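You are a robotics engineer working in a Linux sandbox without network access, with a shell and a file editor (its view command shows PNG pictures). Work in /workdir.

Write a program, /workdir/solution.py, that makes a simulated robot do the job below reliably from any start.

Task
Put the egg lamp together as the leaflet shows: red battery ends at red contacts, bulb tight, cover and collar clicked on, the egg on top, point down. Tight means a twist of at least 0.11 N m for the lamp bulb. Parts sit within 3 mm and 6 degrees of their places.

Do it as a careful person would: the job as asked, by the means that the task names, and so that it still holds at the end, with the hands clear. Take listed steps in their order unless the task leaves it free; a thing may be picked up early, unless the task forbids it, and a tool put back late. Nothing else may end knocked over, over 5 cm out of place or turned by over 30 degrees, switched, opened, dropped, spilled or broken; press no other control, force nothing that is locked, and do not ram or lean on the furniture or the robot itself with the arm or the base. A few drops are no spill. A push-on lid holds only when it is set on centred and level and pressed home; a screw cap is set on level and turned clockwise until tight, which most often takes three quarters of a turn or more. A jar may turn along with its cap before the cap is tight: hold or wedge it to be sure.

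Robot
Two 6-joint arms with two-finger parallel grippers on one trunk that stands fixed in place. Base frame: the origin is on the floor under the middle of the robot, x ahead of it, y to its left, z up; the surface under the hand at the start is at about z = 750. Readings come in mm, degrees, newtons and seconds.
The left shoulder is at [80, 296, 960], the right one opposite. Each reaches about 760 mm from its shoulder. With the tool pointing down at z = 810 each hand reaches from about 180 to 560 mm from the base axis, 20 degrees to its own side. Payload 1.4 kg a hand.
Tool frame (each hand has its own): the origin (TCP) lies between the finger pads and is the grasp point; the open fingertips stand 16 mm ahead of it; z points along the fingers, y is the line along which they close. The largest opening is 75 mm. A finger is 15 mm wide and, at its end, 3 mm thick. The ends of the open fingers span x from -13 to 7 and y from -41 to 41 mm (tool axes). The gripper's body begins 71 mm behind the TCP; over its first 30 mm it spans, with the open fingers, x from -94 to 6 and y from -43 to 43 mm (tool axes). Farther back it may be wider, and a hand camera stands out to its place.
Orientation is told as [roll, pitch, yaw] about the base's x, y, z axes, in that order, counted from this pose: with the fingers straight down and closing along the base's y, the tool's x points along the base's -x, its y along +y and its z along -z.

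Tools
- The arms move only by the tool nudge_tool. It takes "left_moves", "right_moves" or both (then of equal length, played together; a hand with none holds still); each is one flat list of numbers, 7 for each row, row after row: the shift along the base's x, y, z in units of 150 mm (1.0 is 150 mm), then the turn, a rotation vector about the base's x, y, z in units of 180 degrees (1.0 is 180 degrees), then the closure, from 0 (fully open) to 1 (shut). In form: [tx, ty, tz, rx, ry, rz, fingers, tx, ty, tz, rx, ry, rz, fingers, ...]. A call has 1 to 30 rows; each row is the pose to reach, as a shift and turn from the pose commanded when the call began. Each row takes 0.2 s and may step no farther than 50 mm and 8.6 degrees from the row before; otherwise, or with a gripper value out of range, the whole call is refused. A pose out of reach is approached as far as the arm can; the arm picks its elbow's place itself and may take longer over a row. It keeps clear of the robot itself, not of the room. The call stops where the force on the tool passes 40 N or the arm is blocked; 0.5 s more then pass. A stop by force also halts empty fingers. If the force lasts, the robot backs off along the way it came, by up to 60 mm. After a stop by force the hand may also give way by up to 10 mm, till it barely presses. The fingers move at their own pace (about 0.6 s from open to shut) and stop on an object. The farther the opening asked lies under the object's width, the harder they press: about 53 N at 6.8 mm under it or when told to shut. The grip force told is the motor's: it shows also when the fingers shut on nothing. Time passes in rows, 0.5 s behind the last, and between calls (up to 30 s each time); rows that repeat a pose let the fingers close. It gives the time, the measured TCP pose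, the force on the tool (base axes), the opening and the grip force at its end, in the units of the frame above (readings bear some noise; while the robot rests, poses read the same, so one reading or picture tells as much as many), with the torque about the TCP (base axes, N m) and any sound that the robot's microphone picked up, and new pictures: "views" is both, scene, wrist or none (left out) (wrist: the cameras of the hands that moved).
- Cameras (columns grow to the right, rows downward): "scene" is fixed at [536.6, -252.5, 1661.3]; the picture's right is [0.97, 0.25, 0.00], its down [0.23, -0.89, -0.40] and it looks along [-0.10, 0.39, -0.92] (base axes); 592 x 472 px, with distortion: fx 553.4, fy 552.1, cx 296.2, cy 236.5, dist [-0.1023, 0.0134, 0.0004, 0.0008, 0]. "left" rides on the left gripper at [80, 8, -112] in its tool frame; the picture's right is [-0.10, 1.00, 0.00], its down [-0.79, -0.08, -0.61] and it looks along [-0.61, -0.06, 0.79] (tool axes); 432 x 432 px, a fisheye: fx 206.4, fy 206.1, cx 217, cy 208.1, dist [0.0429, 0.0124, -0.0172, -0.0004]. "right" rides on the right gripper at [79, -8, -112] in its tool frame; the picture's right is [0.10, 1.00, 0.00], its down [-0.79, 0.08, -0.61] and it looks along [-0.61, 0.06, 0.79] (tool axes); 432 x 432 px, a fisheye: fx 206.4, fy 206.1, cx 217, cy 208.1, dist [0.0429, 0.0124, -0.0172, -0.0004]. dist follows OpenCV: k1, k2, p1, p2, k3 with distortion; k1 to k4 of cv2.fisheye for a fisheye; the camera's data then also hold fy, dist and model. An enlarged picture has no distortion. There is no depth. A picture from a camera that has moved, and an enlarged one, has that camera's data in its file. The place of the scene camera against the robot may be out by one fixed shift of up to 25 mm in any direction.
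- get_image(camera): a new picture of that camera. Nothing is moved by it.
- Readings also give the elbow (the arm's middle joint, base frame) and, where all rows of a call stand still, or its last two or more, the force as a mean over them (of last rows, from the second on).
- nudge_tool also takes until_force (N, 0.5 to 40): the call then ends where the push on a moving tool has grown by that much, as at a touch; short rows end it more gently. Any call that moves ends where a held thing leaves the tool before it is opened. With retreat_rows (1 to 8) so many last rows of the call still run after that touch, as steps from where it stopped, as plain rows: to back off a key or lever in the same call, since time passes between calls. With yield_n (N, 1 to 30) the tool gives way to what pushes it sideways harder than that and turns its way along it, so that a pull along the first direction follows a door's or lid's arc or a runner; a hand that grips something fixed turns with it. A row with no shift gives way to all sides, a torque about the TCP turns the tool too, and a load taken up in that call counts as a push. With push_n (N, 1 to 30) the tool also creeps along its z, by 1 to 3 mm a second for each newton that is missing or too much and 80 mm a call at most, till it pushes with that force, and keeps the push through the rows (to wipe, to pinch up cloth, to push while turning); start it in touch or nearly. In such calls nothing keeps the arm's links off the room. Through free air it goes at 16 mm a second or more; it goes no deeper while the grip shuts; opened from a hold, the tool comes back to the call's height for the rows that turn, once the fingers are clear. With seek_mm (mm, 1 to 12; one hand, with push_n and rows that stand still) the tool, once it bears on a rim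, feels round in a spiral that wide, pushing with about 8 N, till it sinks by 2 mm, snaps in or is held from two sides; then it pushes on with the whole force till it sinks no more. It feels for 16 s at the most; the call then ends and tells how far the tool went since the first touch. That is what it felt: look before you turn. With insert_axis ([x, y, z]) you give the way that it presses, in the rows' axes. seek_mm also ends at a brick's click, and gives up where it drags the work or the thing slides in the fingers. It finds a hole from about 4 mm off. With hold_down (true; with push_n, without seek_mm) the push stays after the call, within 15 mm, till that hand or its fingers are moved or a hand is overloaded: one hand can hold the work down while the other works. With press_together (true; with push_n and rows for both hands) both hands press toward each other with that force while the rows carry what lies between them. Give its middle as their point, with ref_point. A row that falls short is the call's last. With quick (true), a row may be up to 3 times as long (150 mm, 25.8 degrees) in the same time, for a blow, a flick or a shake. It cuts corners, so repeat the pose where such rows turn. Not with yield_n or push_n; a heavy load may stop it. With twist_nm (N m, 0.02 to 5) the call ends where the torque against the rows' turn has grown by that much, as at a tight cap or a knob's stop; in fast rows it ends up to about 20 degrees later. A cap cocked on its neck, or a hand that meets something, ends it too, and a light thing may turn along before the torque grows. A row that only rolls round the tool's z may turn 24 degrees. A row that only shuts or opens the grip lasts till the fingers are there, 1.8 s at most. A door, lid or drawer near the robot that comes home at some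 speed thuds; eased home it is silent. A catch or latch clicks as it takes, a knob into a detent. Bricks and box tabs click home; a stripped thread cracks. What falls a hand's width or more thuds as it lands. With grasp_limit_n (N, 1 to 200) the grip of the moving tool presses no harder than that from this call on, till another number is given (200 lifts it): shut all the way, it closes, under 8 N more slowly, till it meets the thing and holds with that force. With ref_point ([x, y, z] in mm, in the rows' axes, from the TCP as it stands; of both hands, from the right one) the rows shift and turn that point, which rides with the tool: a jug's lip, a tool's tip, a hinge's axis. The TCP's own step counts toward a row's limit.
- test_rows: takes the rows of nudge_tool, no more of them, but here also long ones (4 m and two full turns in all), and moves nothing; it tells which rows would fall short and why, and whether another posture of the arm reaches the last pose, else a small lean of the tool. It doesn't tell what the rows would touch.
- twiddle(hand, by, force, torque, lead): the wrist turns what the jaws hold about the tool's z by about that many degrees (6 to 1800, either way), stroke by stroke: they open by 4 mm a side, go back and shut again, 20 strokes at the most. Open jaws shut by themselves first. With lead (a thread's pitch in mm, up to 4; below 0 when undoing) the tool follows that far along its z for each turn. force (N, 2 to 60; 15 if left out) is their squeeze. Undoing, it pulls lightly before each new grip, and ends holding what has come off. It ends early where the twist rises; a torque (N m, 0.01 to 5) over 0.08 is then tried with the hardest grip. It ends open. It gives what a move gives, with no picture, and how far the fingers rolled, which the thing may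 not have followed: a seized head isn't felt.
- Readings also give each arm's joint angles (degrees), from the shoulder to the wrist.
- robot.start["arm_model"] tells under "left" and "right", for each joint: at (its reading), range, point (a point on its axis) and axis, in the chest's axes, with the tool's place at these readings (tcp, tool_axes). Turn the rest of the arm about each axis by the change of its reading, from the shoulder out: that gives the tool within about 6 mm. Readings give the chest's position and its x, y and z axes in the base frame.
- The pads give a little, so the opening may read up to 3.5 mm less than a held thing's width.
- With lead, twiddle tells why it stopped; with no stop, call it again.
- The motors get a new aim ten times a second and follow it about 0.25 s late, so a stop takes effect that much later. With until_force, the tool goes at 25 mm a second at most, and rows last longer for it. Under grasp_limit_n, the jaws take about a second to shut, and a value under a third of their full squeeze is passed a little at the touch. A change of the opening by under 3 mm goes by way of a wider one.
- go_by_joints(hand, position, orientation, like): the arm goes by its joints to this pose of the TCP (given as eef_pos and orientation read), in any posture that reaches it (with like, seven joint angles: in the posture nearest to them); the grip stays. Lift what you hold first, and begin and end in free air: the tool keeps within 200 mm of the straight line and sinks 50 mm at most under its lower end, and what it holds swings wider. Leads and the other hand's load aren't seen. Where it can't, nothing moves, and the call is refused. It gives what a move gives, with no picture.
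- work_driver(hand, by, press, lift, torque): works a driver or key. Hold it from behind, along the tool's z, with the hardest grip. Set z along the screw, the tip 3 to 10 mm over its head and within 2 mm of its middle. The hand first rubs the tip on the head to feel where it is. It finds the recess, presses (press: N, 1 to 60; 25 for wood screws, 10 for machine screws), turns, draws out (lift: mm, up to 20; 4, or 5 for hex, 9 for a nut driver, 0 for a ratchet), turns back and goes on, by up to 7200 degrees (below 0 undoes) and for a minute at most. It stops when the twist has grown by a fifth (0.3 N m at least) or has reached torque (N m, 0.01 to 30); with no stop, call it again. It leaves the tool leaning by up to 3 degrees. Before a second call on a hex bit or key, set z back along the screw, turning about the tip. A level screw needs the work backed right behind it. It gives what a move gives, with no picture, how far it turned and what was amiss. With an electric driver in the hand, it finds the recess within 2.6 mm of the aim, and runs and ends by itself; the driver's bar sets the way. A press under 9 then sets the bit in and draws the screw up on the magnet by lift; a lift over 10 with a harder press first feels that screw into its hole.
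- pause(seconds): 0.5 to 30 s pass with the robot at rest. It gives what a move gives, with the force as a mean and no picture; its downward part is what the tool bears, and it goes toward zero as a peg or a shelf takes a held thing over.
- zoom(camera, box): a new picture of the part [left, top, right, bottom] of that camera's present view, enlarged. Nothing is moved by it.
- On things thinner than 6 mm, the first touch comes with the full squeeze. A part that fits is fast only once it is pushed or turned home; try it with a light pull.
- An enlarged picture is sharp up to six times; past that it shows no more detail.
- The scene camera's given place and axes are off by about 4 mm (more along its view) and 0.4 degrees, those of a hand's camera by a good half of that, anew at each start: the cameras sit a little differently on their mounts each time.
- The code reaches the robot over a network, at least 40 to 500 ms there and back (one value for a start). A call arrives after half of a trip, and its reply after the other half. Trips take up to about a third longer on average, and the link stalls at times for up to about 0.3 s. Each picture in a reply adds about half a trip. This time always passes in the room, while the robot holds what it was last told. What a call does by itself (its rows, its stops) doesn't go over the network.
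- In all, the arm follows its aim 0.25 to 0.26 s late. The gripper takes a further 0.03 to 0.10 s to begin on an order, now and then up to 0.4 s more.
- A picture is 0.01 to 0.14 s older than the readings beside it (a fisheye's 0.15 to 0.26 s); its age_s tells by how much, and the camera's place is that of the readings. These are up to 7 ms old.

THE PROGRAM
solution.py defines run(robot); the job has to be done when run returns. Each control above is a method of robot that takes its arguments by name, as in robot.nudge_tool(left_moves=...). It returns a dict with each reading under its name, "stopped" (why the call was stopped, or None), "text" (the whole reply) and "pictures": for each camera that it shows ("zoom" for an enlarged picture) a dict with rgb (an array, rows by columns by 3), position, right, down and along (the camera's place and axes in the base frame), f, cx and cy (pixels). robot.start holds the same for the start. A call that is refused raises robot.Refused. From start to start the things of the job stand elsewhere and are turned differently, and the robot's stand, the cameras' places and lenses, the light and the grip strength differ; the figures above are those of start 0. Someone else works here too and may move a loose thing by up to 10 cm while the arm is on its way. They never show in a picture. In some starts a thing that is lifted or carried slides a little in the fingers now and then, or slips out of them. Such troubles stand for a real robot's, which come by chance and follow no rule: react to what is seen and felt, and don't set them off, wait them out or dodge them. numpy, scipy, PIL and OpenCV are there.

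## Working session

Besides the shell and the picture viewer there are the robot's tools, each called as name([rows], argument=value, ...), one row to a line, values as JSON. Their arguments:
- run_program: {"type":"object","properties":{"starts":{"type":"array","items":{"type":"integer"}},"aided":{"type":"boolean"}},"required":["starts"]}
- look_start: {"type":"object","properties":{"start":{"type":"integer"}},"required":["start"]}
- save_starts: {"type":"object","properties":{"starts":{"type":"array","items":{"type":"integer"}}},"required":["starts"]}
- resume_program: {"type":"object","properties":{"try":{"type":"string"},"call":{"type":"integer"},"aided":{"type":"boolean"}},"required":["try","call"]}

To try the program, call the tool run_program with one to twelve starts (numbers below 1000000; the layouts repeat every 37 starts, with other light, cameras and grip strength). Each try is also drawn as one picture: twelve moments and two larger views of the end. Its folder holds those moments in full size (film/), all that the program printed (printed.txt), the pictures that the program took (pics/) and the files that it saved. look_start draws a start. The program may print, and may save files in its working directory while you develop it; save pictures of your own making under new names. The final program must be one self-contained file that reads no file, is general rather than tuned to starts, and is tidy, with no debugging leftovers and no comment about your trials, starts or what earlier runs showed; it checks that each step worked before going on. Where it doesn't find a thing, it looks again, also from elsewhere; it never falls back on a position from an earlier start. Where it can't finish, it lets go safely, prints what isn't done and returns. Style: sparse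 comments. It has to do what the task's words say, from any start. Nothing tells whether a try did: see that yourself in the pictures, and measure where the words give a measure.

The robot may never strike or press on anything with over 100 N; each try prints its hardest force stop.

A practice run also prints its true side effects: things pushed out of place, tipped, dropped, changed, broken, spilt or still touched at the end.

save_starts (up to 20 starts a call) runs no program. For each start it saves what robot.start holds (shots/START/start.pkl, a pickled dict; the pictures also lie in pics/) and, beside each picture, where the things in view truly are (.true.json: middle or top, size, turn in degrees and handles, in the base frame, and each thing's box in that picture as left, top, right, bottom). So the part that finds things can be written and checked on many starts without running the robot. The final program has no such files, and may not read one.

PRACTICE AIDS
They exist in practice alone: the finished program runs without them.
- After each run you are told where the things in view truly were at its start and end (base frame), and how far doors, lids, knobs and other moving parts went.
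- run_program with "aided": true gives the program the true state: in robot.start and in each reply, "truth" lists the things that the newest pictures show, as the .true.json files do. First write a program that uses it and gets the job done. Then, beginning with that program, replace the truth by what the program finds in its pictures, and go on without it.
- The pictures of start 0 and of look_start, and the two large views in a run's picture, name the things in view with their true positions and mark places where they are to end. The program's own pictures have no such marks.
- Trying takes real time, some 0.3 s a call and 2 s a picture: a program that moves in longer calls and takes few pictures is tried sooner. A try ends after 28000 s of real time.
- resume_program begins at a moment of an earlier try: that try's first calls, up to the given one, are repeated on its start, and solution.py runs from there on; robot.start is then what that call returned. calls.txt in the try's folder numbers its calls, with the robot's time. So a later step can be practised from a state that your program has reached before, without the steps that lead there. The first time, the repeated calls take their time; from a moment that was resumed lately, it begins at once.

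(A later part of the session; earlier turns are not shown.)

```bash
cd /workdir; cat exp/harness.py exp/e8.py exp/e10.py; cat ins.py chk.py ev.sh lg.sh st.py
```

```text
import pickle, time, builtins, traceback
np.set_printoptions(precision=1,suppress=True,linewidth=220)
_lf=open(globals().get('OUT','out.txt'),'w');_t0=time.time();DRAW=globals().get('DRAW')
def log(*a): builtins.print(*a,file=_lf,flush=True)
class Rec:
    def __init__(s,robot):
        global RB;RB=s
        s.robot=robot;s.log=[];s.Refused=robot.Refused;s.start=robot.start;s.truth={};s.n=-1;s.job=None
        s.add('start',{},robot.start);s.board=s.truth.get('board')
    def add(s,name,kw,r):
        s.n+=1
        d={k:v for k,v in r.items() if k!='pictures'}
        d['pictures']={c:{k:(v if k!='rgb' else cv2.imencode('.png',np.asarray(v,np.uint8))[1]) for k,v in p.items()} for c,p in r.get('pictures',{}).items()}
        if DRAW is None:
            with open('log.pkl','ab') as f:pickle.dump((name,kw,d),f)
        new={}
        for t in r.get('truth') or []: new.setdefault({'white duck egg':'egg','boiled egg':'x'}.get(t['name'],t['name'].split()[-1]),[]).append(t)
        if r.get('pictures'): s.truth.update(new)
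    def __getattr__(s,name):
        def f(**kw):
            r=getattr(s.robot,name)(**kw);s.add(name,kw,r)
            if name in('twiddle','pause'): log(s.n,name,kw,extra(r))
            return r
        return f
def extra(r):
    return ' | '.join(l for l in r['text'].split('\n') if not l.startswith(('left_','right_','chest','clock','left joints','right joints')) and l.strip())
def told(th,T=None):
    "believed minus true centre, true tilt and yaw"
    J=RB.job;T=th.T if T is None else T
    if not RB.board or th.name not in RB.truth or T is None or J.board.T is None:return ''
    b=RB.board[0];A=pose(b['centre'][:2]+[750],rz(b['yaw']))@inv(J.board.T);T=A@T
    p=T[:3,3]+UP*{'base':24.5,'board':15,'scale':9}.get(th.name,0);t=min(RB.truth[th.name],key=lambda t:norm(p-t['centre']))
    return f"|err {p-t['centre']} tilt {angle(T[:3,2],UP):.1f} true {t['centre']} t{t['tilt']} y{t['yaw']}"
def patch(cls,name,after):
    old=getattr(cls,name)
    def f(*a,**k):
        r=old(*a,**k);after(r,*a,**k);return r
    setattr(cls,name,f)
_refine=refine;FITS=[]
def refine(views,shape,T,doubt,slack,screens=(),expected=None):
    f=_refine(views,shape,T,doubt,slack,screens,expected);FITS.append((f,views,shape,screens,T if expected is None else expected,[(v.T,v.screens) for v in views]));return f
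def fits(tag):
    if not FITS:return 'nofit'
    f,views,shape,screens,T,st=max(FITS,key=lambda f:f[0].score);sc=sorted((round(g[0].score,2) for g in FITS),reverse=True)[:3];FITS.clear()
    if DRAW is None and len(views)==1 and tag.split()[0] in('sight','load'):
        names={id(k.shape):n for n,k in KINDS.items()};J=RB.job;arm=min((J.left,J.right),key=lambda a:norm(a.camera()[:3,3]-st[0][0][:3,3]));mem=getattr(shape,'members',[(shape,0)])
        with open('fits.pkl','ab') as o:pickle.dump(dict(n=RB.n,tag=tag+f' {f.score:.2f}',name=names[id(mem[0][0])],members=[(names[id(s)],X) for s,X in mem[1:]],T=f.T,prior=T,cam=st[0][0],hand=(arm.width,st[0][1][0][1]) if st[0][1] else None,arm=arm.name,screens=[(names[id(s)],X) for s,X in screens]),o)
    if DRAW: DRAW(RB.n,tag+f' {f.score:.2f}',views,st,shape,f.T,screens)
    return f'{sc} d{difference(f.T,T)}'
def on_play(r,arm,readings,rest=0,may_stop=False,**k):
    log(RB.n,f"t{r['clock']:.0f}/{time.time()-_t0:.0f}",arm.name[0],len(readings),'at',arm.T[:3,3],'q',arm.joints_for(arm.T).round().astype(int),'lag',difference(arm.reading,readings[-1]),'F',r[arm.name+'_wrist_force'],'w',arm.width,r[arm.name+'_gripper_force'],k or '',extra(r)[:300])
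patch(Arm,'play',on_play)
patch(Watcher,'sight',lambda r,s,eye,view,th,*a,**k:log('  ',RB.n,'sight',eye.name,th.name,r,fits('sight '+th.name),told(th)))
patch(Watcher,'search',lambda r,s,th,*a,**k:log('  ',RB.n,'search',th.name,r,fits('search '+th.name),told(th)))
patch(Watcher,'look_at_load',lambda r,s,arm,*a,**k:log('  ',RB.n,'load',r,fits('load'),'in hand',arm.grasp[:3,3],(arm.grasp[:3,2]*57.3),told(arm.load) if arm.load else ''))
patch(Watcher,'align_fingers',lambda r,s,arm,*a:log('  ',RB.n,'fingers',arm.name,r,fits('fingers')))
patch(Watcher,'find_table_edge',lambda r,s,*a:log('  ',RB.n,'edge',fits('edge'),yaw_of(s.table_edge),s.table_edge[:2,3].sum()))
patch(Watcher,'register',lambda r,s,arm,v:log('  ',RB.n,'register',r,fits('reg'),arm.errors))
def before(cls,name,g):
    old=getattr(cls,name)
    def f(*a,**k):g(*a,**k);return old(*a,**k)
    setattr(cls,name,f)
before(Handler,'take',lambda s,arm,th,g,st:log('  ',RB.n,'TAKE',th.name,arm.name,g.width,'cost %.1f'%st.cost,'lean',round(tilt_of(st.hold)),'tilt',round(tilt_of(th.T@st.hold)),st.opening))
before(Job,'recover',lambda s,t:log('  ',RB.n,'TROUBLE',t))
patch(Handler,'set_down',lambda r,s,arm,sup,place,*a,**k:log('  ',RB.n,'SET',arm.load.name,'at',(inv(sup.T)@arm.T@arm.grasp)[:3,3],'want',place[:3,3]))
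patch(Surveyor,'inspect',lambda r,s,arm,part,*a,**k:log('  ',RB.n,'CHECK',part.name,s.mounted[part][:3,3],s.mounted[part][:3,2]*57.3,'TRUE',truerel(part)))
patch(Mover,'base_way',lambda r,s,*a:log('   way',round(r[0],1),r[1] and (r[1][-1][:2,3],round(yaw_of(r[1][0])),round(yaw_of(r[1][-1])))))
before(Surveyor,'refind',lambda s,th:log('  ',RB.n,'REFIND',th.name,fits('stock'),told(th)))
patch(Surveyor,'take_stock',lambda r,s:(log('  ',RB.n,'stock',[round(f[0].score,2) for f in FITS]),FITS.clear()))
patch(Handler,'longest_stroke',lambda r,s,*a:log('   stroke',r[1]))
def truerel(th):
    if 'base' not in RB.truth or th.name not in RB.truth:return ''
    b=RB.truth['base'][0];B=inv(pose(b['centre'][:2]+[750],rz(b['yaw'])))
    return [(apply(B,t['centre']).round(1).tolist(),t['tilt'],wrap(t['yaw']-b['yaw'])) for t in RB.truth[th.name] if norm(apply(B,t['centre']))<200]
def members(j): return [j.scene,j.left,j.right,j.board,j.base,j.scale]+j.parts
def checkpoint(j,tag):
    M=members(j);ix=M.index
    st=dict(P=j.belief.P,slots={ix(m):v for m,v in j.belief.slots.items()},mounted={ix(m):v for m,v in j.mounted.items()},
        fixed=[ix(m) for m in j.fixed],job={k:v for k,v in vars(j).items() if k in('redness','table_edge','workplace')},board=RB.board,
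        lens={c:{**{k:v for k,v in p.items() if k!='rgb'},'shape':np.shape(p['rgb'])} for c,p in RB.first['pictures'].items()},
        M=[{k:v for k,v in vars(m).items() if k in('T','errors','opening','command','given_mount','mount','last_seen_from')} for m in M])
    log('CHECKPOINT',tag,RB.n)
    if DRAW is None:pickle.dump(st,open(f'state_{RB.n}.pkl','wb'))
def start_job(rb):
    "a fresh job, or the saved one when resuming"
    if 'STATE' not in globals():
        rb.first=rb.start;return Job(rb),False
    import base64,zlib
    st=pickle.loads(zlib.decompress(base64.b64decode(STATE)))
    rb.first=rb.start={**rb.start,'pictures':{c:{**p,'rgb':np.zeros(p['shape'],np.uint8)} for c,p in st['lens'].items()}};rb.board=st['board']
    j=Job(rb);M=members(j);j.belief.P=st['P'];j.belief.slots={M[i]:v for i,v in st['slots'].items()};j.mounted={M[i]:v for i,v in st['mounted'].items()}
    vars(j).update(st['job']);j.fixed=[M[i] for i in st['fixed']]
    for m,d in zip(M,st['M']):vars(m).update(d)
    return j,True
_init=Watcher.__init__
def _i(s,*a):RB.job=s;_init(s,*a)
Watcher.__init__=_i
_run=globals().get('run')
def run(robot):
    rb=Rec(robot)
    try: (globals().get('experiment') or _run)(rb)
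    except Exception: log(traceback.format_exc());builtins.print(traceback.format_exc().split('\n')[-2][:150])
    log('END',RB.n,round(time.time()-_t0))
def experiment(robot):
    j,resumed=start_job(robot)
    try:
        if not resumed: j.persist(j.survey);checkpoint(j,'survey')
        j.persist(j.draw_base_near);checkpoint(j,'base')
        for part,home in j.steps():
            if part in j.fixed:continue
            j.persist(j.take_stock);j.persist(j.mount,part,home);checkpoint(j,part.name)
    except Trouble as t:
        log('FAILED',t);print('FAILED',t);j.persist(j.free_hands)
    j.persist(j.withdraw);j.scene.snap()
    for p in j.parts:log('FINAL',p.name,truerel(p))
# stress: let chosen parts fall on the way
_travel=Planner.travel;DROPPED=[]
def travel(s,arm,goal,rest=3):
    th=arm.load
    if th and th in s.parts and th not in DROPPED:
        DROPPED.append(th)
        if RNG.random()<CHANCE[th.name]:
            way=s.free_way(arm,goal,22);k=int(RNG.integers(3,min(len(way),13)+1)) if RNG.random()<0.8 and len(way)>3 else len(way)
            arm.play(way[:k]);log('  ',RB.n,'DROP',th.name,(arm.T@arm.grasp)[:3,3])
            arm.opening=min(75,arm.width+10);arm.play([arm.command],2);arm.opening=0.;arm.play([arm.command],3)
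            raise Trouble('dropped')
    return _travel(s,arm,goal,rest)
Planner.travel=travel
CHANCE=dict(battery=.3,cover=.4,bulb=.7,chimney=.4,lens=.4,collar=.4,egg=.7)
def experiment(robot):
    global RNG;RNG=np.random.default_rng(int(abs(robot.start['left_eef_pos'][0]*10)))
    j,resumed=start_job(robot)
    try:
        if not resumed: j.persist(j.survey);checkpoint(j,'survey')
        j.persist(j.draw_base_near);checkpoint(j,'base')
        for part,home in j.steps():
            if part in j.fixed:continue
            j.persist(j.take_stock);j.persist(j.mount,part,home);checkpoint(j,part.name)
    except Trouble as t:
        log('FAILED',t);print('FAILED',t);j.persist(j.free_hands)
    j.persist(j.withdraw);j.scene.snap()
    for p in j.parts:log('FINAL',p.name,truerel(p))
# attempts per insertion, and the force while sinking
import sys,glob,re,collections,numpy as np
D=collections.defaultdict(list)
for f in [f for a in sys.argv[1:] for f in sorted(glob.glob(f'runs/{a}_start*/out.txt'))]:
    k=0;F=[]
    for l in open(f):
        if 'TAKE' in l:k=0;F=[]
        if ' load ' in l:k+=1
        m=re.search(r'lag \[(.*?)\] F \[(.*?)\]',l)
        if m:F.append((np.array(m[1].split(),float),float(m[2].split(',')[2])))
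        m=re.search(r'SET (\w+) at .*want \[(.*?)\]',l)
        if m and abs(abs(float(m[2].split()[0]))-42)<.01:D[m[1]].append(f'{(k-1)//2}:{F[-2][1]:.0f}/{F[-1][1]:.0f}'.replace('1:',''))
for n,v in D.items():print(n,*v)
import sys,glob,re,numpy as np,collections
np.set_printoptions(precision=1,suppress=True,linewidth=200)
H={'battery':43,'cover':54.5,'chimney':67,'lens':106,'collar':117.5,'egg':147,'bulb':0}
D=collections.defaultdict(list);S=collections.defaultdict(list)
for f in [f for a in sys.argv[1:] for f in sorted(glob.glob(f'runs/{a}_start*/out.txt'))]:
    for l in open(f):
        m=re.search(r'CHECK (\w+) \[(.*?)\] \[(.*?)\]',l)
        if m:
            p=np.array(m[2].split(),float);a=np.array(m[3].split(),float);n=m[1]
            D[n].append([abs(abs(p[0])-42),abs(abs(p[1])-22*(n=='battery')),p[2]-H[n],np.hypot(a[1],a[2 if n=='battery' else 0])])
        m=re.search(r'sight \w+ (\w+) (\w+) \[([\d.]+)',l)
        if m:S[m[1]].append(float(m[3]))
        m=re.search(r' load (\w+) \[([\d.]+)',l)
        if m:S['load'].append(float(m[2]))
for n,v in D.items():
    v=np.array(v);print(n,len(v),'xy',np.sort(np.hypot(v[:,0],v[:,1]))[-4:],'y',np.sort(v[:,1])[-2:],'z',np.sort(v[:,2])[[0,1,-2,-1]],'tilt',np.sort(v[:,3])[-4:])
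for n,v in S.items():print(n,len(v),sorted(v)[:7],np.median(v))
#!/bin/sh
# ev.sh run [pattern]: the main events
grep -E "${2:-TAKE|SET|CHECK |TROUBLE|FINAL|heard|way}" runs/$(echo $1 | sed 's/_/_start/')/out.txt | sed -E 's/ +/ /g; s/np.float64//g; s/ t[0-9]+\/[0-9]+ .*(heard.*)/ \1/; s/\[ /[/g; s/ \]/]/g; s/\.0([],)])/\1/g; s/array//' | cut -c1-${3:-130}
#!/bin/sh
# lg.sh run from to
awk -v a=$2 -v b=$3 '{n=$1+0; if(n>0)c=n} c>=a && c<=b' runs/$(echo $1 | sed 's/_/_start/')/out.txt | sed -E 's/ +/ /g; s/\[ /[/g; s/ \]/]/g; s/ t[0-9]+\/[0-9]+//; s/np.float64//g; s/\. / /g; s/\.\]/]/g; s/\.0,/,/g; s/\.0\]/]/g' | cut -c1-${4:-200}
"""from st import *; j=state('011_5',257): the job as it stood at a checkpoint"""
from dev import *
from replay import readlog
def state(run,n):
    d='runs/'+run.replace('_','_start');L=readlog(d);st=pickle.load(open(f'{d}/state_{n}.pkl','rb'))
    k=max(i for i in range(n+1) if 'left_eef_pos' in L[i][2])
    class R: start={**L[k][2],'pictures':L[0][2]['pictures']}
    j=Job(R);M=[j.scene,j.left,j.right,j.board,j.base,j.scale]+j.parts
    j.belief.P=st['P'];j.belief.slots={M[i]:v for i,v in st['slots'].items()};j.mounted={M[i]:v for i,v in st['mounted'].items()}
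    vars(j).update(st['job']);j.fixed=[M[i] for i in st['fixed']]
    for m,dd in zip(M,st['M']):vars(m).update(dd)
    j.L=L;j.named={p.name:p for p in j.parts}
    return j
```

```bash
cd /workdir; python3 ins.py 012 014; ./ev.sh 014_16 "TAKE|SET|CHECK |TROUBLE|DROP|CHECKPOINT" | tail -22; ./ev.sh 014_19 "TAKE|SET|CHECK |TROUBLE|DROP|CHECKPOINT" | tail -22
```

```text
battery -1/-0 -0/-0 -0/-0 1/-0 0/1 1/0 -0/1 0/-0 0/0 -0/1 -0/-0 -0/3 -0/-0 0/4 -0/-1 -0/-1 0/0 0/2 0/3 -0/2 -0/2 0/-1 -1/-0 4:-1/0 -0/1 -1/4 -1/0 -1/0 1/0 -0/0 -0/1 0/1 0/0 1/0 -1/1 -1/0 0/3 -1/0 -0/-0 0/2 -1/3 0/1 -0/1 -1/0 -0/2 -0/3
cover -0/4 0/2 -0/6 1/2 1/5 0/5 0/2 1/1 -0/4 0/2 -0/2 2/2 0/3 -0/2 0/-0 0/2 1/4 -1/5 1/2 0/2 0/6
bulb -0/3 -0/1 1/6 0/2 1/6 0/4 1/2 1/5 0/3 2/5 0/-0 0/4 1/4 1/4 0/3 -0/4 1/2 0/3 -0/1 -0/5 0/3
chimney 0/5 -1/3 0/0 -1/1 0/2 0/8 -1/4 0/6 -0/4 -0/2 0/1 2:1/2 1/3 1/0 0/3 -1/4 -0/7 1/5 1/3 -1/1
lens -0/3 -0/6 2/9 0/6 1/1 0/2 1/4 1/0 -1/1 -0/3 1/4 1/2 5:0/4 0/2 2:1/5 1/1 0/2 0/2 -0/3
collar -1/2 0/2 1/5 1/6 -0/4 1/2 1/3 -0/2 -0/7 0/1 1/1 0/3 -1/4 1/2 8:1/1 1/3 -1/4 0/3 -0/2
egg -0/2 -0/6 -0/5 -0/4 0/5 -0/5 -0/5 -0/7 -1/1 -0/4 -0/5 0/1 0/4 -0/2 -0/4 -1/1 1/2
 298 SET chimney at [43.2 0.2 67.] want [42. 0. 67.]
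 302 CHECK chimney [42.5 0.7 67.7] [-0.1 -0.1 57.3] TRUE [([41.7, 0.7, 67], 0, 0)]
CHECKPOINT chimney 302
 304 TAKE lens left 47 cost 0.3 lean 20 tilt 19 65
 331 TROUBLE the lens does not go into its place
 349 SET lens at [42.6 1.1 104.7] want [42. 0. 106.]
 353 CHECK lens [41. 0.5 105.4] [0.1 -0.4 57.3] TRUE [([41.7, 0.7, 106], 0, -52)]
CHECKPOINT lens 353
 355 TAKE collar left 56 cost 1.1 lean 20 tilt 19 63
 364 DROP collar [489.3 129.9 908.8]
 366 TROUBLE dropped
 377 TAKE collar left 56 cost 1.3 lean 20 tilt 20 63
 391 SET collar at [43.3 -0.1 117.5] want [42. 0. 117.5]
 395 CHECK collar [42.4 -0.2 118.] [0. -0.4 57.3] TRUE [([41.7, 0.7, 118], 0, 175)]
CHECKPOINT collar 395
 397 TAKE egg right 45 cost 0.4 lean 20 tilt 21 63
 406 DROP egg [425.7 73.1 927.8]
 408 TROUBLE dropped
 420 TAKE egg left 45 cost 2.1 lean 40 tilt 36 63
 436 SET egg at [42.4 -0.7 147.6] want [42. 0. 147.]
 441 CHECK egg [43. -0.2 146.3] [0.9 -1.3 57.3] TRUE [([42.4, 0.1, 147], 2, 54)]
CHECKPOINT egg 441
 319 TAKE chimney left 54 cost 1.1 lean 30 tilt 29 72
 334 SET chimney at [42.6 0.4 66.3] want [42. 0. 67.]
 337 CHECK chimney [42.5 0.3 67.7] [-1.4 0.2 57.3] TRUE [([41.1, 0.7, 67], 0, -1)]
CHECKPOINT chimney 337
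 340 TAKE lens right 47 cost 0.2 lean 20 tilt 19 65
 362 SET lens at [40.8 -0. 106.3] want [42. 0. 106.]
 366 CHECK lens [41.7 -1.1 105.3] [0.2 -0.1 57.3] TRUE [([41.8, -0.1, 106], 0, -70)]
CHECKPOINT lens 366
 368 TAKE collar right 56 cost 0.9 lean 10 tilt 10 74
 377 DROP collar [462.9 -30.6 909.6]
 379 TROUBLE dropped
 391 TAKE collar right 56 cost 0.4 lean 20 tilt 12 74
 418 TROUBLE the collar does not go into its place
 440 TROUBLE the collar does not go into its place
 456 SET collar at [42. -0. 118.5] want [42. 0. 117.5]
 461 CHECK collar [41.5 -0. 118.] [1.2 0.5 57.3] TRUE [([41.1, 0.7, 118], 0, 170)]
CHECKPOINT collar 461
 463 TAKE egg right 45 cost 0.0 lean 10 tilt 12 63
 471 DROP egg [479. -145.9 921.8]
 473 TROUBLE dropped
 485 CHECK egg [42.4 0.7 148.1] [-1.3 -0.1 57.3] TRUE [([41.1, 0.7, 147], 2, -99)]
CHECKPOINT egg 485
```

```bash
cd /workdir; ./lg.sh 014_16 312 350 190
```

```text
313 l 32 at [475.9 -32.3 896.5] q [40 54 44 60 89 1] lag [-1.7 0.8 -1.7 0.4 0.4 0.3] F [2.1, -2, 0] w 45.5 21.4 
 314 load True [0.91] d[-0.2 0.2 0.1 0.3 0.1 0] in hand [0.2 0 20.1] [-19.4 -0 -53.9] |err [6.1 -1.8 1.5] tilt 0.8 true [471, -43, 876] t1 y81.0
 314 sight left base True [0.85, 0.85, 0.85] d[2.2 0.1 1.9 0.1 -0.2 0.3] |err [6 -2 0.6] tilt 0.1 true [504, -74, 774] t0 y133.0
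315 l 2 at [477.4 -34 891.8] q [40 54 44 59 89 1] lag [-1.4 -0.6 0.7 0.3 0.5 0.1] F [0.6, 0.1, -0.2] w 45.5 21.3 
 316 load True [0.92] d[-0 -0 -0 0 -0 0] in hand [0.2 0 20.1] [-19.4 -0.1 -53.9] |err [6.2 -1.8 -0.7] tilt 0.5 true [473, -45, 874] t1 y81.0
 316 sight left base True [0.85, 0.85, 0.85] d[-0.1 0.1 -0.4 0.1 -0 0] |err [5.8 -2 0.6] tilt 0.1 true [504, -74, 774] t0 y133.0
317 l 1 at [476.9 -32.7 887.7] q [40 54 46 58 89 1] lag [-1.7 0.7 -1.5 0.5 0.5 0.2] F [2.3, -1.7, -0.8] w 45.5 21.1 
318 l 4 at [476.1 -33.1 883.9] q [40 53 49 56 89 1] lag [-2.6 0.3 4.8 0.1 0.2 0] F [0.2, -1.5, 7.9] w 45.5 21.0 
319 l 4 at [478 -34.4 899.2] q [40 54 44 59 89 1] lag [-0.7 -1 1.2 -0.1 -0.1 0] F [-2, 2.3, -0.7] w 45.5 20.3 
 320 load True [0.89] d[-0.1 -0 -0 0.2 0.4 0] in hand [0.3 -0 20.1] [-19.9 0.1 -53.7] |err [5.5 -2.4 -0.3] tilt 0.3 true [474, -45, 881] t0 y81.0
 320 sight left base True [0.85, 0.85, 0.85] d[-0.2 0.2 -0.3 0.1 -0 0] |err [5.6 -1.8 0.6] tilt 0.1 true [504, -74, 774] t0 y133.0
321 l 2 at [476.9 -33.8 888.9] q [40 53 47 57 89 1] lag [-2.3 0.2 -2.2 0.4 0.5 0.1] F [2.4, -1.8, 0] w 45.5 20.9 
 322 load True [0.91] d[-0.1 0.1 0.1 0.1 0 0] in hand [0.3 -0 19.9] [-19.9 0 -53.7] |err [5.4 -2.6 0.4] tilt 0.6 true [473, -44, 870] t1 y81.0
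 322 sight left base True [0.85, 0.85, 0.85] d[0.2 -0.5 0.9 0 -0.1 -0] |err [5.7 -2.3 0.6] tilt 0.1 true [504, -74, 774] t0 y133.0
323 l 1 at [476 -33.6 887.3] q [40 53 48 56 89 1] lag [-3.3 0.8 -1.7 0.4 0.6 0] F [2.4, -2.5, -0.7] w 45.5 21.6 
324 l 4 at [476.4 -33.6 883.8] q [40 53 49 55 89 1] lag [-2.9 0.9 4.8 0.2 0.4 0.1] F [1.2, -0.8, 7.5] w 45.5 21.1 
325 l 4 at [477.7 -35.5 900.2] q [40 53 45 58 89 1] lag [-1.6 -1 2.3 -0.1 0 -0] F [-1.7, 1.2, -1] w 45.5 21.0 
 326 load True [0.91] d[0 -0.1 -0.1 -0 0.2 0.1] in hand [0.3 -0 20] [-20.1 0.1 -53.7] |err [5.6 -2.6 -1.3] tilt 0.3 true [474, -46, 883] t0 y81.0
 326 sight left base True [0.85, 0.85, 0.85] d[-0.6 -0.3 -0.7 0.1 -0 -0.1] |err [5.1 -2.6 0.6] tilt 0.1 true [504, -74, 774] t0 y133.0
327 l 3 at [474 -32.2 888.5] q [40 52 49 56 89 1] lag [-2.9 0.8 -2.6 0.3 0.8 0.1] F [1.8, -1.3, 0] w 45.5 21.2 
 328 load True [0.88] d[-0.2 0.2 0.2 0.1 0.1 0] in hand [0.4 -0 19.8] [-20.2 0.2 -53.6] |err [5.4 -2 1.3] tilt 1.0 true [470, -43, 869] t1 y81.0
 328 sight left base True [0.84, 0.84, 0.84] d[0.4 -0 1 0 -0.1 0] |err [5.4 -2.7 0.6] tilt 0.1 true [504, -74, 774] t0 y133.0
329 l 1 at [474.3 -33.5 887.2] q [40 52 50 55 89 1] lag [-2.9 -0.3 -1.6 0.2 0.6 0.1] F [3.6, -1.9, -0.3] w 45.5 21.1 
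330 l 4 at [474.9 -33 883.6] q [40 51 52 53 89 1] lag [-2.3 0.2 4.9 -0 0.3 0.2] F [0.9, -0.6, 7.1] w 45.5 21.3 
331 l 4 at [475.9 -34 899.1] q [40 51 48 56 89 1] lag [-1.3 -0.8 1.4 -0.3 0 0.2] F [-1.8, 1.4, -1.1] w 45.5 20.8 
 331 TROUBLE the lens does not go into its place
332 r 3 at [281.3 -431.1 979.9] q [-25 -3 108 70 90 -50] lag [0 0.1 0.3 -0 -0 0.1] F [-0.9, -0.1, -0.5] w 48.4 0.1 
334 l 3 at [473.2 -33.4 896.7] q [40 51 49 56 89 1] lag [-2.7 0.6 -2.5 0.3 0.4 -0.1] F [2.2, -2.5, 1.1] w 45.5 20.6 
335 l 1 at [473.2 -33.4 896.8] q [40 51 49 56 89 1] lag [-2.7 0.6 -2.4 0.3 0.4 -0.1] F [2.4, -2.2, 0.3] w 45.5 20.4 
337 l 3 at [478.3 -34.9 898.8] q [40 53 46 57 89 1] lag [0.2 -0.8 1.1 -0.1 0 0.2] F [-2, 2.8, -0.8] w 45.5 20.8 
 338 load True [0.91] d[0.1 -0.1 -0.1 0.1 0 0.1] in hand [0.4 -0.1 20] [-20.3 0.1 -53.6] |err [6.3 -2.2 -0.9] tilt 0.1 true [474, -46, 881] t0 y81.0
 338 sight left base True [0.85, 0.85, 0.85] d[0.6 1.1 -0.9 0.1 0 0.1] |err [6 -1.7 0.6] tilt 0.1 true [504, -74, 774] t0 y133.0
339 l 2 at [476.6 -32.2 888] q [40 52 50 55 89 1] lag [-1.9 0.8 -3 0.3 0.5 0.2] F [1.8, -2.6, -0.6] w 45.5 20.5 
 340 load True [0.88] d[0.1 -0 0 -0.1 -0 0.1] in hand [0.3 -0 20] [-20.2 0.1 -53.6] |err [6.6 -1 0.4] tilt 0.5 true [472, -44, 869] t1 y81.0
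 340 sight left base True [0.85, 0.85, 0.85] d[0.8 0.8 1 0 -0 0.1] |err [6.7 -0.9 0.6] tilt 0.1 true [504, -74, 774] t0 y133.0
341 l 1 at [476.9 -31.3 886.1] q [40 52 50 55 89 1] lag [-2.2 0.8 -2.8 0.3 0.5 0.2] F [-0.5, -0.2, -1.2] w 45.5 21.1 
342 l 4 at [477.1 -32 883.3] q [40 52 52 53 89 1] lag [-2.1 0.2 4.5 -0.1 0.3 0.2] F [0.9, -0.5, 7.8] w 45.5 20.8 
343 l 4 at [479.1 -32.8 898] q [40 52 48 56 89 1] lag [-0 -0.6 0.3 -0.4 -0.1 0.2] F [-1.9, 1.5, -1.4] w 45.5 20.8 
 344 load True [0.91] d[-0.2 0.1 0.1 0.4 0.7 0.1] in hand [0.4 -0.1 19.9] [-20.9 0.3 -53.3] |err [7 -1.4 -1] tilt 0.6 true [474, -45, 881] t0 y81.0
 344 sight left base True [0.85, 0.84, 0.84] d[-0.3 -0.2 -0.5 0 0 -0] |err [6.4 -1.2 0.6] tilt 0.1 true [504, -74, 774] t0 y133.0
345 l 2 at [477.9 -31.6 888.6] q [40 52 51 54 89 1] lag [-1.8 1.6 -2.3 0.3 0.8 0.1] F [1.9, -2.8, -0.7] w 45.5 20.9 
 346 load True [0.88] d[-0.2 0.1 0.2 -0 0.1 0] in hand [0.6 -0.1 19.6] [-21 0.3 -53.3] |err [6.2 -1.7 1.5] tilt 0.9 true [473, -43, 869] t1 y81.0
 346 sight left base True [0.82, 0.82, 0.82] d[-0.1 -0.4 0.9 0 -0.1 -0.1] |err [6.3 -1.6 0.6] tilt 0.1 true [504, -74, 774] t0 y133.0
347 l 1 at [477.9 -32.6 887.3] q [40 52 51 54 89 1] lag [-1.8 1.1 -1.3 0.2 0.9 0] F [0.9, -0.4, -0.2] w 45.5 20.8 
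348 l 4 at [478.5 -33.2 876.3] q [40 52 53 51 89 1] lag [-1.2 0.5 -2.3 0.1 0.7 -0] F [2.4, -1.7, 0.5] w 45.5 20.5 
349 l 2 at [477.8 -33.3 873.2] q [40 51 54 50 89 1] lag [-1.9 0.5 0.7 0 0.5 -0] F [1.3, -1.6, 3.8] w 45.5 20.8 
 349 SET lens at [42.6 1.1 104.7] want [42 0 106]
350 l 3 at [478.5 -33.4 873.9] q [40 52 54 50 89 1] lag [0.7 -0.1 0.6 0.1 0.1 -0] F [0.2, -0.6, 2.4] w 45.5 20.5 
```

```bash
cd /workdir; ./lg.sh 014_19 399 457 150 | grep -v "sight right base True"
```

```text
 399 load True [0.92] d[-0.9 1.3 1.4 -0.8 0.9 0.2] in hand [-4.5 0.2 9.5] [19.7 -1.4 -53.8] |err [0.9 0.9 2.4] tilt 10.0 true [453, -48, 783] t10 y-53
400 r 22 at [480.1 -145.9 901.7] q [34 36 80 64 111 -81] lag [-2.1 1.1 0.8 0.4 0.1 -0.1] F [-0.8, -0.2, 0] w 55.0 22.1 
 401 load True [0.83] d[0.1 -0 -0.4 -0.1 0 0] in hand [-4.6 0.1 9.9] [19.6 -1.5 -53.8] |err [3.2 -0.2 -0.1] tilt 0.3 true [459, -149, 891] t0 y-55.0
402 r 2 at [480.1 -145.5 895.6] q [34 37 81 63 111 -81] lag [-0.9 2.3 1.3 0.2 -0.1 -0.3] F [0.4, -0.2, 1.3] w 55.0 22.0 
 403 load True [0.86] d[-0.1 0.1 -0.1 0.2 0.3 0] in hand [-4.7 0.1 9.9] [19.8 -1.7 -53.7] |err [3.2 0.3 0.5] tilt 0.5 true [459, -149, 884] t0 y-55.0
404 r 1 at [478.5 -146.3 891.2] q [34 37 82 62 111 -81] lag [-2.1 1.4 -1.2 0.2 0.4 -0.2] F [0.5, 1, 0.2] w 55.0 22.4 
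405 r 4 at [480.8 -147.6 887.9] q [34 37 83 60 113 -81] lag [0 0.1 5.5 -0.4 -0.6 -0.1] F [-1.3, 1, 6.1] w 55.0 22.1 
406 r 4 at [480.2 -149.1 900.7] q [34 36 82 63 112 -81] lag [-0.5 -1.3 -0.7 -0.3 -0.3 -0.2] F [0.4, 0.2, 0.6] w 55.0 22.0 
 407 load True [0.86] d[-0 0.1 0.1 -0 -0.2 0] in hand [-4.7 0.1 9.8] [19.7 -1.5 -53.8] |err [3.4 -0.3 0.9] tilt 0.6 true [459, -152, 889] t1 y-54.0
408 r 2 at [479.8 -149.2 896.4] q [34 36 82 62 112 -81] lag [-0.6 -1.9 2.2 -0.4 -0.5 -0.1] F [-0.2, 0.6, -0.3] w 55.0 21.8 
 409 load True [0.86] d[0 -0 0 -0 -0.1 0] in hand [-4.7 0.1 9.8] [19.6 -1.4 -53.8] |err [3.9 -0.6 0.3] tilt 0.7 true [458, -152, 885] t1 y-54.0
410 r 1 at [480.3 -148.3 894.1] q [34 36 82 62 112 -81] lag [0.1 -1.1 1.8 0 -0.2 -0.2] F [-1.4, -1.3, 0.1] w 55.0 22.3 
411 r 4 at [482 -148 888.1] q [34 37 82 61 112 -81] lag [1.7 -0.8 5.8 -0.1 -0.5 -0.3] F [-1.4, -0.1, 4.2] w 55.0 22.1 
412 r 4 at [480.5 -148.5 899.8] q [34 36 81 63 112 -81] lag [0.4 -1.2 -1.4 -0.3 0 -0.2] F [0.5, 0, -0.7] w 55.0 22.1 
 413 load True [0.86] d[0 -0 0.1 0 0 0] in hand [-4.6 0.1 9.7] [19.7 -1.4 -53.8] |err [3.8 -0.6 1.2] tilt 0.2 true [459, -151, 888] t0 y-54.0
414 r 2 at [482.6 -150.9 896.4] q [34 36 81 62 112 -81] lag [0.9 -1.7 2.3 -0.2 -0.1 -0.3] F [-1.7, -0.9, 0.4] w 55.0 22.1 
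 415 load True [0.85] d[-0 0 -0.1 -0 -0 0] in hand [-4.7 0.1 9.8] [19.6 -1.4 -53.8] |err [3.8 -0.3 -0.2] tilt 0.2 true [461, -154, 886] t0 y-54.0
416 r 1 at [481.8 -150 894.5] q [34 37 82 62 112 -81] lag [0.4 -0.8 2.2 -0.2 -0.1 -0.2] F [0.7, -0.2, 0.9] w 55.0 22.0 
417 r 4 at [482.1 -150 888] q [34 37 83 61 112 -81] lag [0.7 -0.8 5.8 -0.5 -0.4 -0.1] F [-0.1, 0.5, 5.2] w 55.0 21.7 
418 r 4 at [481.5 -150.3 900.7] q [34 36 81 63 112 -81] lag [0.2 -1.1 -0.5 -0.3 0 -0.2] F [0, -0.1, -0.5] w 55.0 22.4 
 418 TROUBLE the collar does not go into its place
419 r 1 at [481.5 -150.2 900.8] q [34 36 81 63 112 -81] lag [0.2 -1 -0.4 -0.2 -0.1 -0.2] F [-0.2, -1.1, -0.6] w 55.0 21.6 
422 r 3 at [481.8 -147.8 902] q [34 36 80 64 112 -81] lag [1.1 0.4 0.8 -0.2 -0.1 0] F [0.1, 0, 0.1] w 55.0 21.9 
 423 load True [0.86] d[-0 -0 0.1 1.2 0.8 0] in hand [-4.7 0.2 9.7] [21 -1.6 -53.3] |err [2.6 0.7 0.4] tilt 1.3 true [461, -152, 891] t1 y-54.0
424 r 2 at [478.8 -146.8 894.7] q [35 36 82 62 112 -81] lag [-1.1 -0.2 0.4 0.3 0.5 0.1] F [0, 0.1, 0.3] w 55.0 21.9 
 425 load True [0.88] d[-0 0 -0.1 0.1 0.1 0] in hand [-4.8 0.2 9.8] [21.1 -1.6 -53.2] |err [2.8 0.7 0.8] tilt 0.8 true [458, -151, 883] t1 y-54.0
426 r 1 at [478.9 -146.6 892.2] q [35 37 82 62 113 -81] lag [-0.9 -0.2 -0.1 0.3 0.7 0.2] F [-0.5, -0.9, -0.8] w 55.0 22.2 
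427 r 4 at [481.9 -148.1 887.7] q [35 37 84 59 114 -81] lag [1.9 -1.6 5.4 -0.7 -1 0.3] F [0.8, 1.2, 6.6] w 55.0 21.3 
428 r 4 at [479.6 -147.6 899.1] q [35 36 82 62 114 -81] lag [-0.2 -1.1 -2.1 -0.5 -0.2 0.4] F [0.7, -0.1, -1.2] w 55.0 21.3 
 429 load True [0.89] d[-0.1 0.1 0.1 0.5 0.4 -0] in hand [-4.8 0.2 9.6] [21.7 -1.7 -53] |err [3.9 -1.3 1.2] tilt 0.3 true [458, -150, 887] t0 y-53.0
430 r 2 at [480.2 -147.3 896.1] q [35 37 82 62 114 -81] lag [0.1 -0.1 1.9 -0.1 0.2 0.3] F [-0.6, -0.9, 0.7] w 55.0 21.6 
 431 load True [0.89] d[0.1 -0 0 0 -0.2 0] in hand [-4.7 0.1 9.6] [21.6 -1.5 -53.1] |err [3.3 -1.3 0.3] tilt 0.1 true [459, -150, 885] t0 y-53.0
432 r 1 at [479.2 -147.9 893.1] q [35 37 83 61 114 -81] lag [-0.5 -0.3 1 -0.1 0 0.4] F [0, 0.9, 0.1] w 55.0 21.6 
433 r 4 at [480.5 -148.1 887.7] q [35 37 84 60 114 -81] lag [0.6 -0.5 5.6 -0.4 -0.6 0.3] F [-1.1, -1, 4.7] w 55.0 21.7 
434 r 4 at [480.5 -148.9 900.8] q [35 36 81 63 114 -81] lag [0.8 -1.3 -0.3 -0.5 -0.2 0.2] F [-0.2, 1.2, -0.5] w 55.0 21.3 
 435 load True [0.88] d[-0 0 0.1 -0 -0.2 0] in hand [-4.7 0.1 9.5] [21.5 -1.4 -53.1] |err [3.9 -0.6 1.2] tilt 0.5 true [459, -152, 889] t1 y-53.0
436 r 2 at [482.1 -149.6 896.6] q [35 37 82 62 114 -81] lag [0.7 -0.4 2.6 -0.4 -0.5 -0.1] F [-0.1, -0.8, -0.2] w 55.0 21.3 
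 437 load True [0.87] d[-0 0 -0 0.1 -0.1 -0] in hand [-4.7 0.1 9.6] [21.5 -1.3 -53.1] |err [3.3 -1.3 0] tilt 0.6 true [461, -152, 886] t1 y-54.0
438 r 1 at [481.5 -149.7 893.8] q [35 37 82 62 114 -81] lag [0.3 -0.6 1.7 -0.3 -0.3 0] F [-2.2, -0.6, 0.1] w 55.0 21.4 
439 r 4 at [482.1 -149.6 886.5] q [35 37 83 60 114 -81] lag [0.9 -0.5 4.4 -0.3 -0.7 0] F [0.1, 1.7, 4.2] w 54.7 21.2 
440 r 4 at [481.8 -149 900.5] q [35 37 81 63 114 -81] lag [0.7 0.1 -0.5 -0.4 -0.4 0] F [0.2, 0.1, -0.7] w 54.7 20.9 
 440 TROUBLE the collar does not go into its place
441 r 1 at [481.9 -149 900.6] q [35 37 81 63 114 -81] lag [0.8 0.1 -0.4 -0.4 -0.4 0] F [-0.1, 0.9, -0.9] w 54.7 21.5 
444 r 3 at [480.5 -148.4 900.3] q [35 37 81 63 114 -81] lag [0.1 -0.2 -0.8 -0.3 -0 0.1] F [-1, 0.4, -1] w 54.7 21.1 
 445 load True [0.88] d[0.2 -0.3 0.7 1.5 1.1 -0] in hand [-4.1 0.1 9.1] [23.3 -1.5 -52.3] |err [3.4 -0.3 1.2] tilt 1.7 true [460, -152, 889] t4 y-53.0
446 r 2 at [479.5 -145.1 893.4] q [36 37 82 62 115 -80] lag [-0.2 1.3 -0.1 0.3 0.4 0.2] F [-0.5, -0.3, 0.2] w 54.7 21.2 
 447 load True [0.88] d[0 0 -0 0.3 0.1 -0] in hand [-4.2 0 9.1] [23.5 -1.5 -52.2] |err [3 0.9 0.4] tilt 0.8 true [459, -150, 883] t3 y-52.0
448 r 1 at [479.4 -144.8 890.5] q [36 38 82 62 115 -80] lag [0 1 -1 0.5 0.6 0.1] F [-1.4, -0.8, 0.3] w 54.7 20.7 
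449 r 4 at [481 -147.7 887.4] q [36 38 83 60 117 -80] lag [1.5 -1.9 5.9 -0.7 -0.7 0.2] F [0.4, 1.8, 5.4] w 54.7 20.7 
450 r 4 at [480.2 -146.5 898.8] q [36 37 81 63 116 -80] lag [0.7 -0.6 -1.6 -0.4 0 0.2] F [0.4, 0.2, -0.9] w 54.7 20.7 
 451 load True [0.87] d[-0.2 0.2 -0.5 -0 -0.1 0] in hand [-4.6 0.1 9.4] [23.5 -1.4 -52.2] |err [2.9 -0.5 0.6] tilt 0.4 true [460, -150, 888] t0 y-52.0
452 r 2 at [479.8 -147.2 894.8] q [36 37 82 62 116 -80] lag [0.3 -0.9 0.8 -0.4 0 0.3] F [0.1, 0.3, 0.1] w 54.7 21.2 
 453 load True [0.88] d[-0 0 0 -0 -0 -0] in hand [-4.6 0.1 9.4] [23.5 -1.4 -52.3] |err [3.4 -0.1 0.2] tilt 0.4 true [459, -151, 884] t0 y-52.0
454 r 1 at [479.8 -147.5 893.1] q [36 37 82 62 116 -80] lag [0.3 -1.1 1.2 -0.4 -0.1 0.3] F [1.5, 0.3, 0.6] w 54.7 20.7 
455 r 4 at [479.7 -146.9 883.6] q [36 38 83 60 116 -80] lag [0.1 -0.5 1.6 -0.3 0 0.2] F [-1, -0.8, 0.8] w 54.7 20.7 
456 r 3 at [480.4 -147.3 879] q [36 39 83 59 116 -80] lag [0.7 -0.9 3 -0.3 -0.1 0] F [-0.3, -0.6, 0.7] w 54.7 21.0 
 456 SET collar at [42 -0 118.5] want [42 0 117.5]
457 r 3 at [480.3 -147.2 877.2] q [36 39 84 59 116 -80] lag [0.7 -0.8 5.2 -0.5 -0.2 0.1] F [-2.5, 0.6, 5.2] w 54.7 21.4 heard: snap
```

```bash
cd /workdir; grep -h -B3 -A1 "steps farther" runs/01[2-4]_start*/out.txt | sed -E 's/ +/ /g' | cut -c1-260
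```

```text
187 t556/1255 l 13 at [418.3 280.6 914.6] q [ 2 33 77 70 92 0] lag [-1.6 0. -0.4 -0.1 -0. -0.3] F [-1.0, 0.5, -0.2] w 75.0 0.1 
 188 search bulb 0.0 [0.15] d[ 0.2 0.3 -0.3 -0. 0.1 -2. ] |err [ 17.8 211.6 2.1] tilt 0.1 true [384.0, 89.0, 784.0] t157 y-163.0
 188 TROUBLE the bulb is not to be found
FAILED row 1 steps farther than a row can; nothing moved
 188 TROUBLE row 1 steps farther than a row can; nothing moved
 188 TROUBLE row 1 steps farther than a row can; nothing moved
 188 TROUBLE row 1 steps farther than a row can; nothing moved
 188 TROUBLE row 1 steps farther than a row can; nothing moved
 188 TROUBLE row 1 steps farther than a row can; nothing moved
 188 TROUBLE row 1 steps farther than a row can; nothing moved
Traceback (most recent call last):
--
 ~~~~~~~~~~~~^^
Refused: row 1 steps farther than a row can; nothing moved

--
 r=old(*a,**k);after(r,*a,**k);return r
 File "solution.py", line 941, in play
 raise Trouble(str(refusal))
<run_path>.Trouble: row 1 steps farther than a row can; nothing moved

--
 r=old(*a,**k);after(r,*a,**k);return r
 File "solution.py", line 941, in play
 raise Trouble(str(refusal))
<run_path>.Trouble: row 1 steps farther than a row can; nothing moved

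--
 184 TAKE bulb left 30 cost 6.7 lean 70 tilt 14 48
185 t446/1047 l 23 at [415.4 14.3 815.8] q [39 65 44 75 80 -3] lag [-0.8 1.3 2.8 -0.1 -0.5 -0.1] F [-0.4, -0.1, -0.3] w 48.1 0.0 
 186 sight left bulb True [0.69, 0.68, 0.61] d[-3.2 -0.4 1.8 3.1 4.4 1.3] |err [ 1.9 -4.4 1. ] tilt 84.9 true [374.0, 17.0, 773.0] t90 y-128.0
 186 TROUBLE row 2 steps farther than a row can; nothing moved
188 t448/1055 l 3 at [414.3 14.3 815.2] q [39 65 45 75 80 -3] lag [-0.8 1. -1.3 0.1 0.1 -0.1] F [1.4, -1.9, -0.8] w 48.1 0.1 
--
217 t592/1567 r 23 at [ 297.6 -432. 976.4] q [-25 -3 108 70 90 -50] lag [-0.4 0.5 -0. 0.4 -0.3 -0.2] F [1.3, -1.0, 0.8] w 47.9 0.1 
218 t598/1583 l 23 at [406.6 16.3 814.2] q [40 65 45 77 80 -3] lag [-0.8 1. 0.6 -0.2 -0.4 -0.2] F [0.5, 0.0, 0.9] w 48.0 0.0 
 219 sight left bulb True [0.86, 0.86, 0.86] d[ 4. -4.3 1.6 4.6 5.5 0.9] |err [-0.4 -3.2 1.5] tilt 88.6 true [372.0, 16.0, 773.0] t90 y-127.0
 219 TROUBLE row 2 steps farther than a row can; nothing moved
 221 TAKE bulb left 30 cost 4.5 lean 90 tilt 10 48
--
 186 TAKE bulb right 30 cost 6.1 lean 100 tilt 21 37
187 t480/1123 r 9 at [514.8 -39.9 801.7] q [ 26 60 55 50 74 -11] lag [ 0.3 -0.5 1.9 -0.5 0.2 -0.3] F [-1.1, -0.9, 1.1] w 36.8 0.1 
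 188 sight right bulb True [0.79, 0.79, 0.79] d[-3.3 -0.7 4.9 -6.8 7.4 -0.1] |err [-0. 0.3 -0. ] tilt 90.8 true [503.0, -33.0, 765.0] t90 y132.0
 188 TROUBLE row 3 steps farther than a row can; nothing moved
189 t483/1135 r 3 at [514.3 -39.6 801.7] q [ 26 60 55 49 74 -10] lag [-0.2 0.2 0. -0. 0.1 0. ] F [2.8, 0.8, -0.2] w 36.8 0.2 
```

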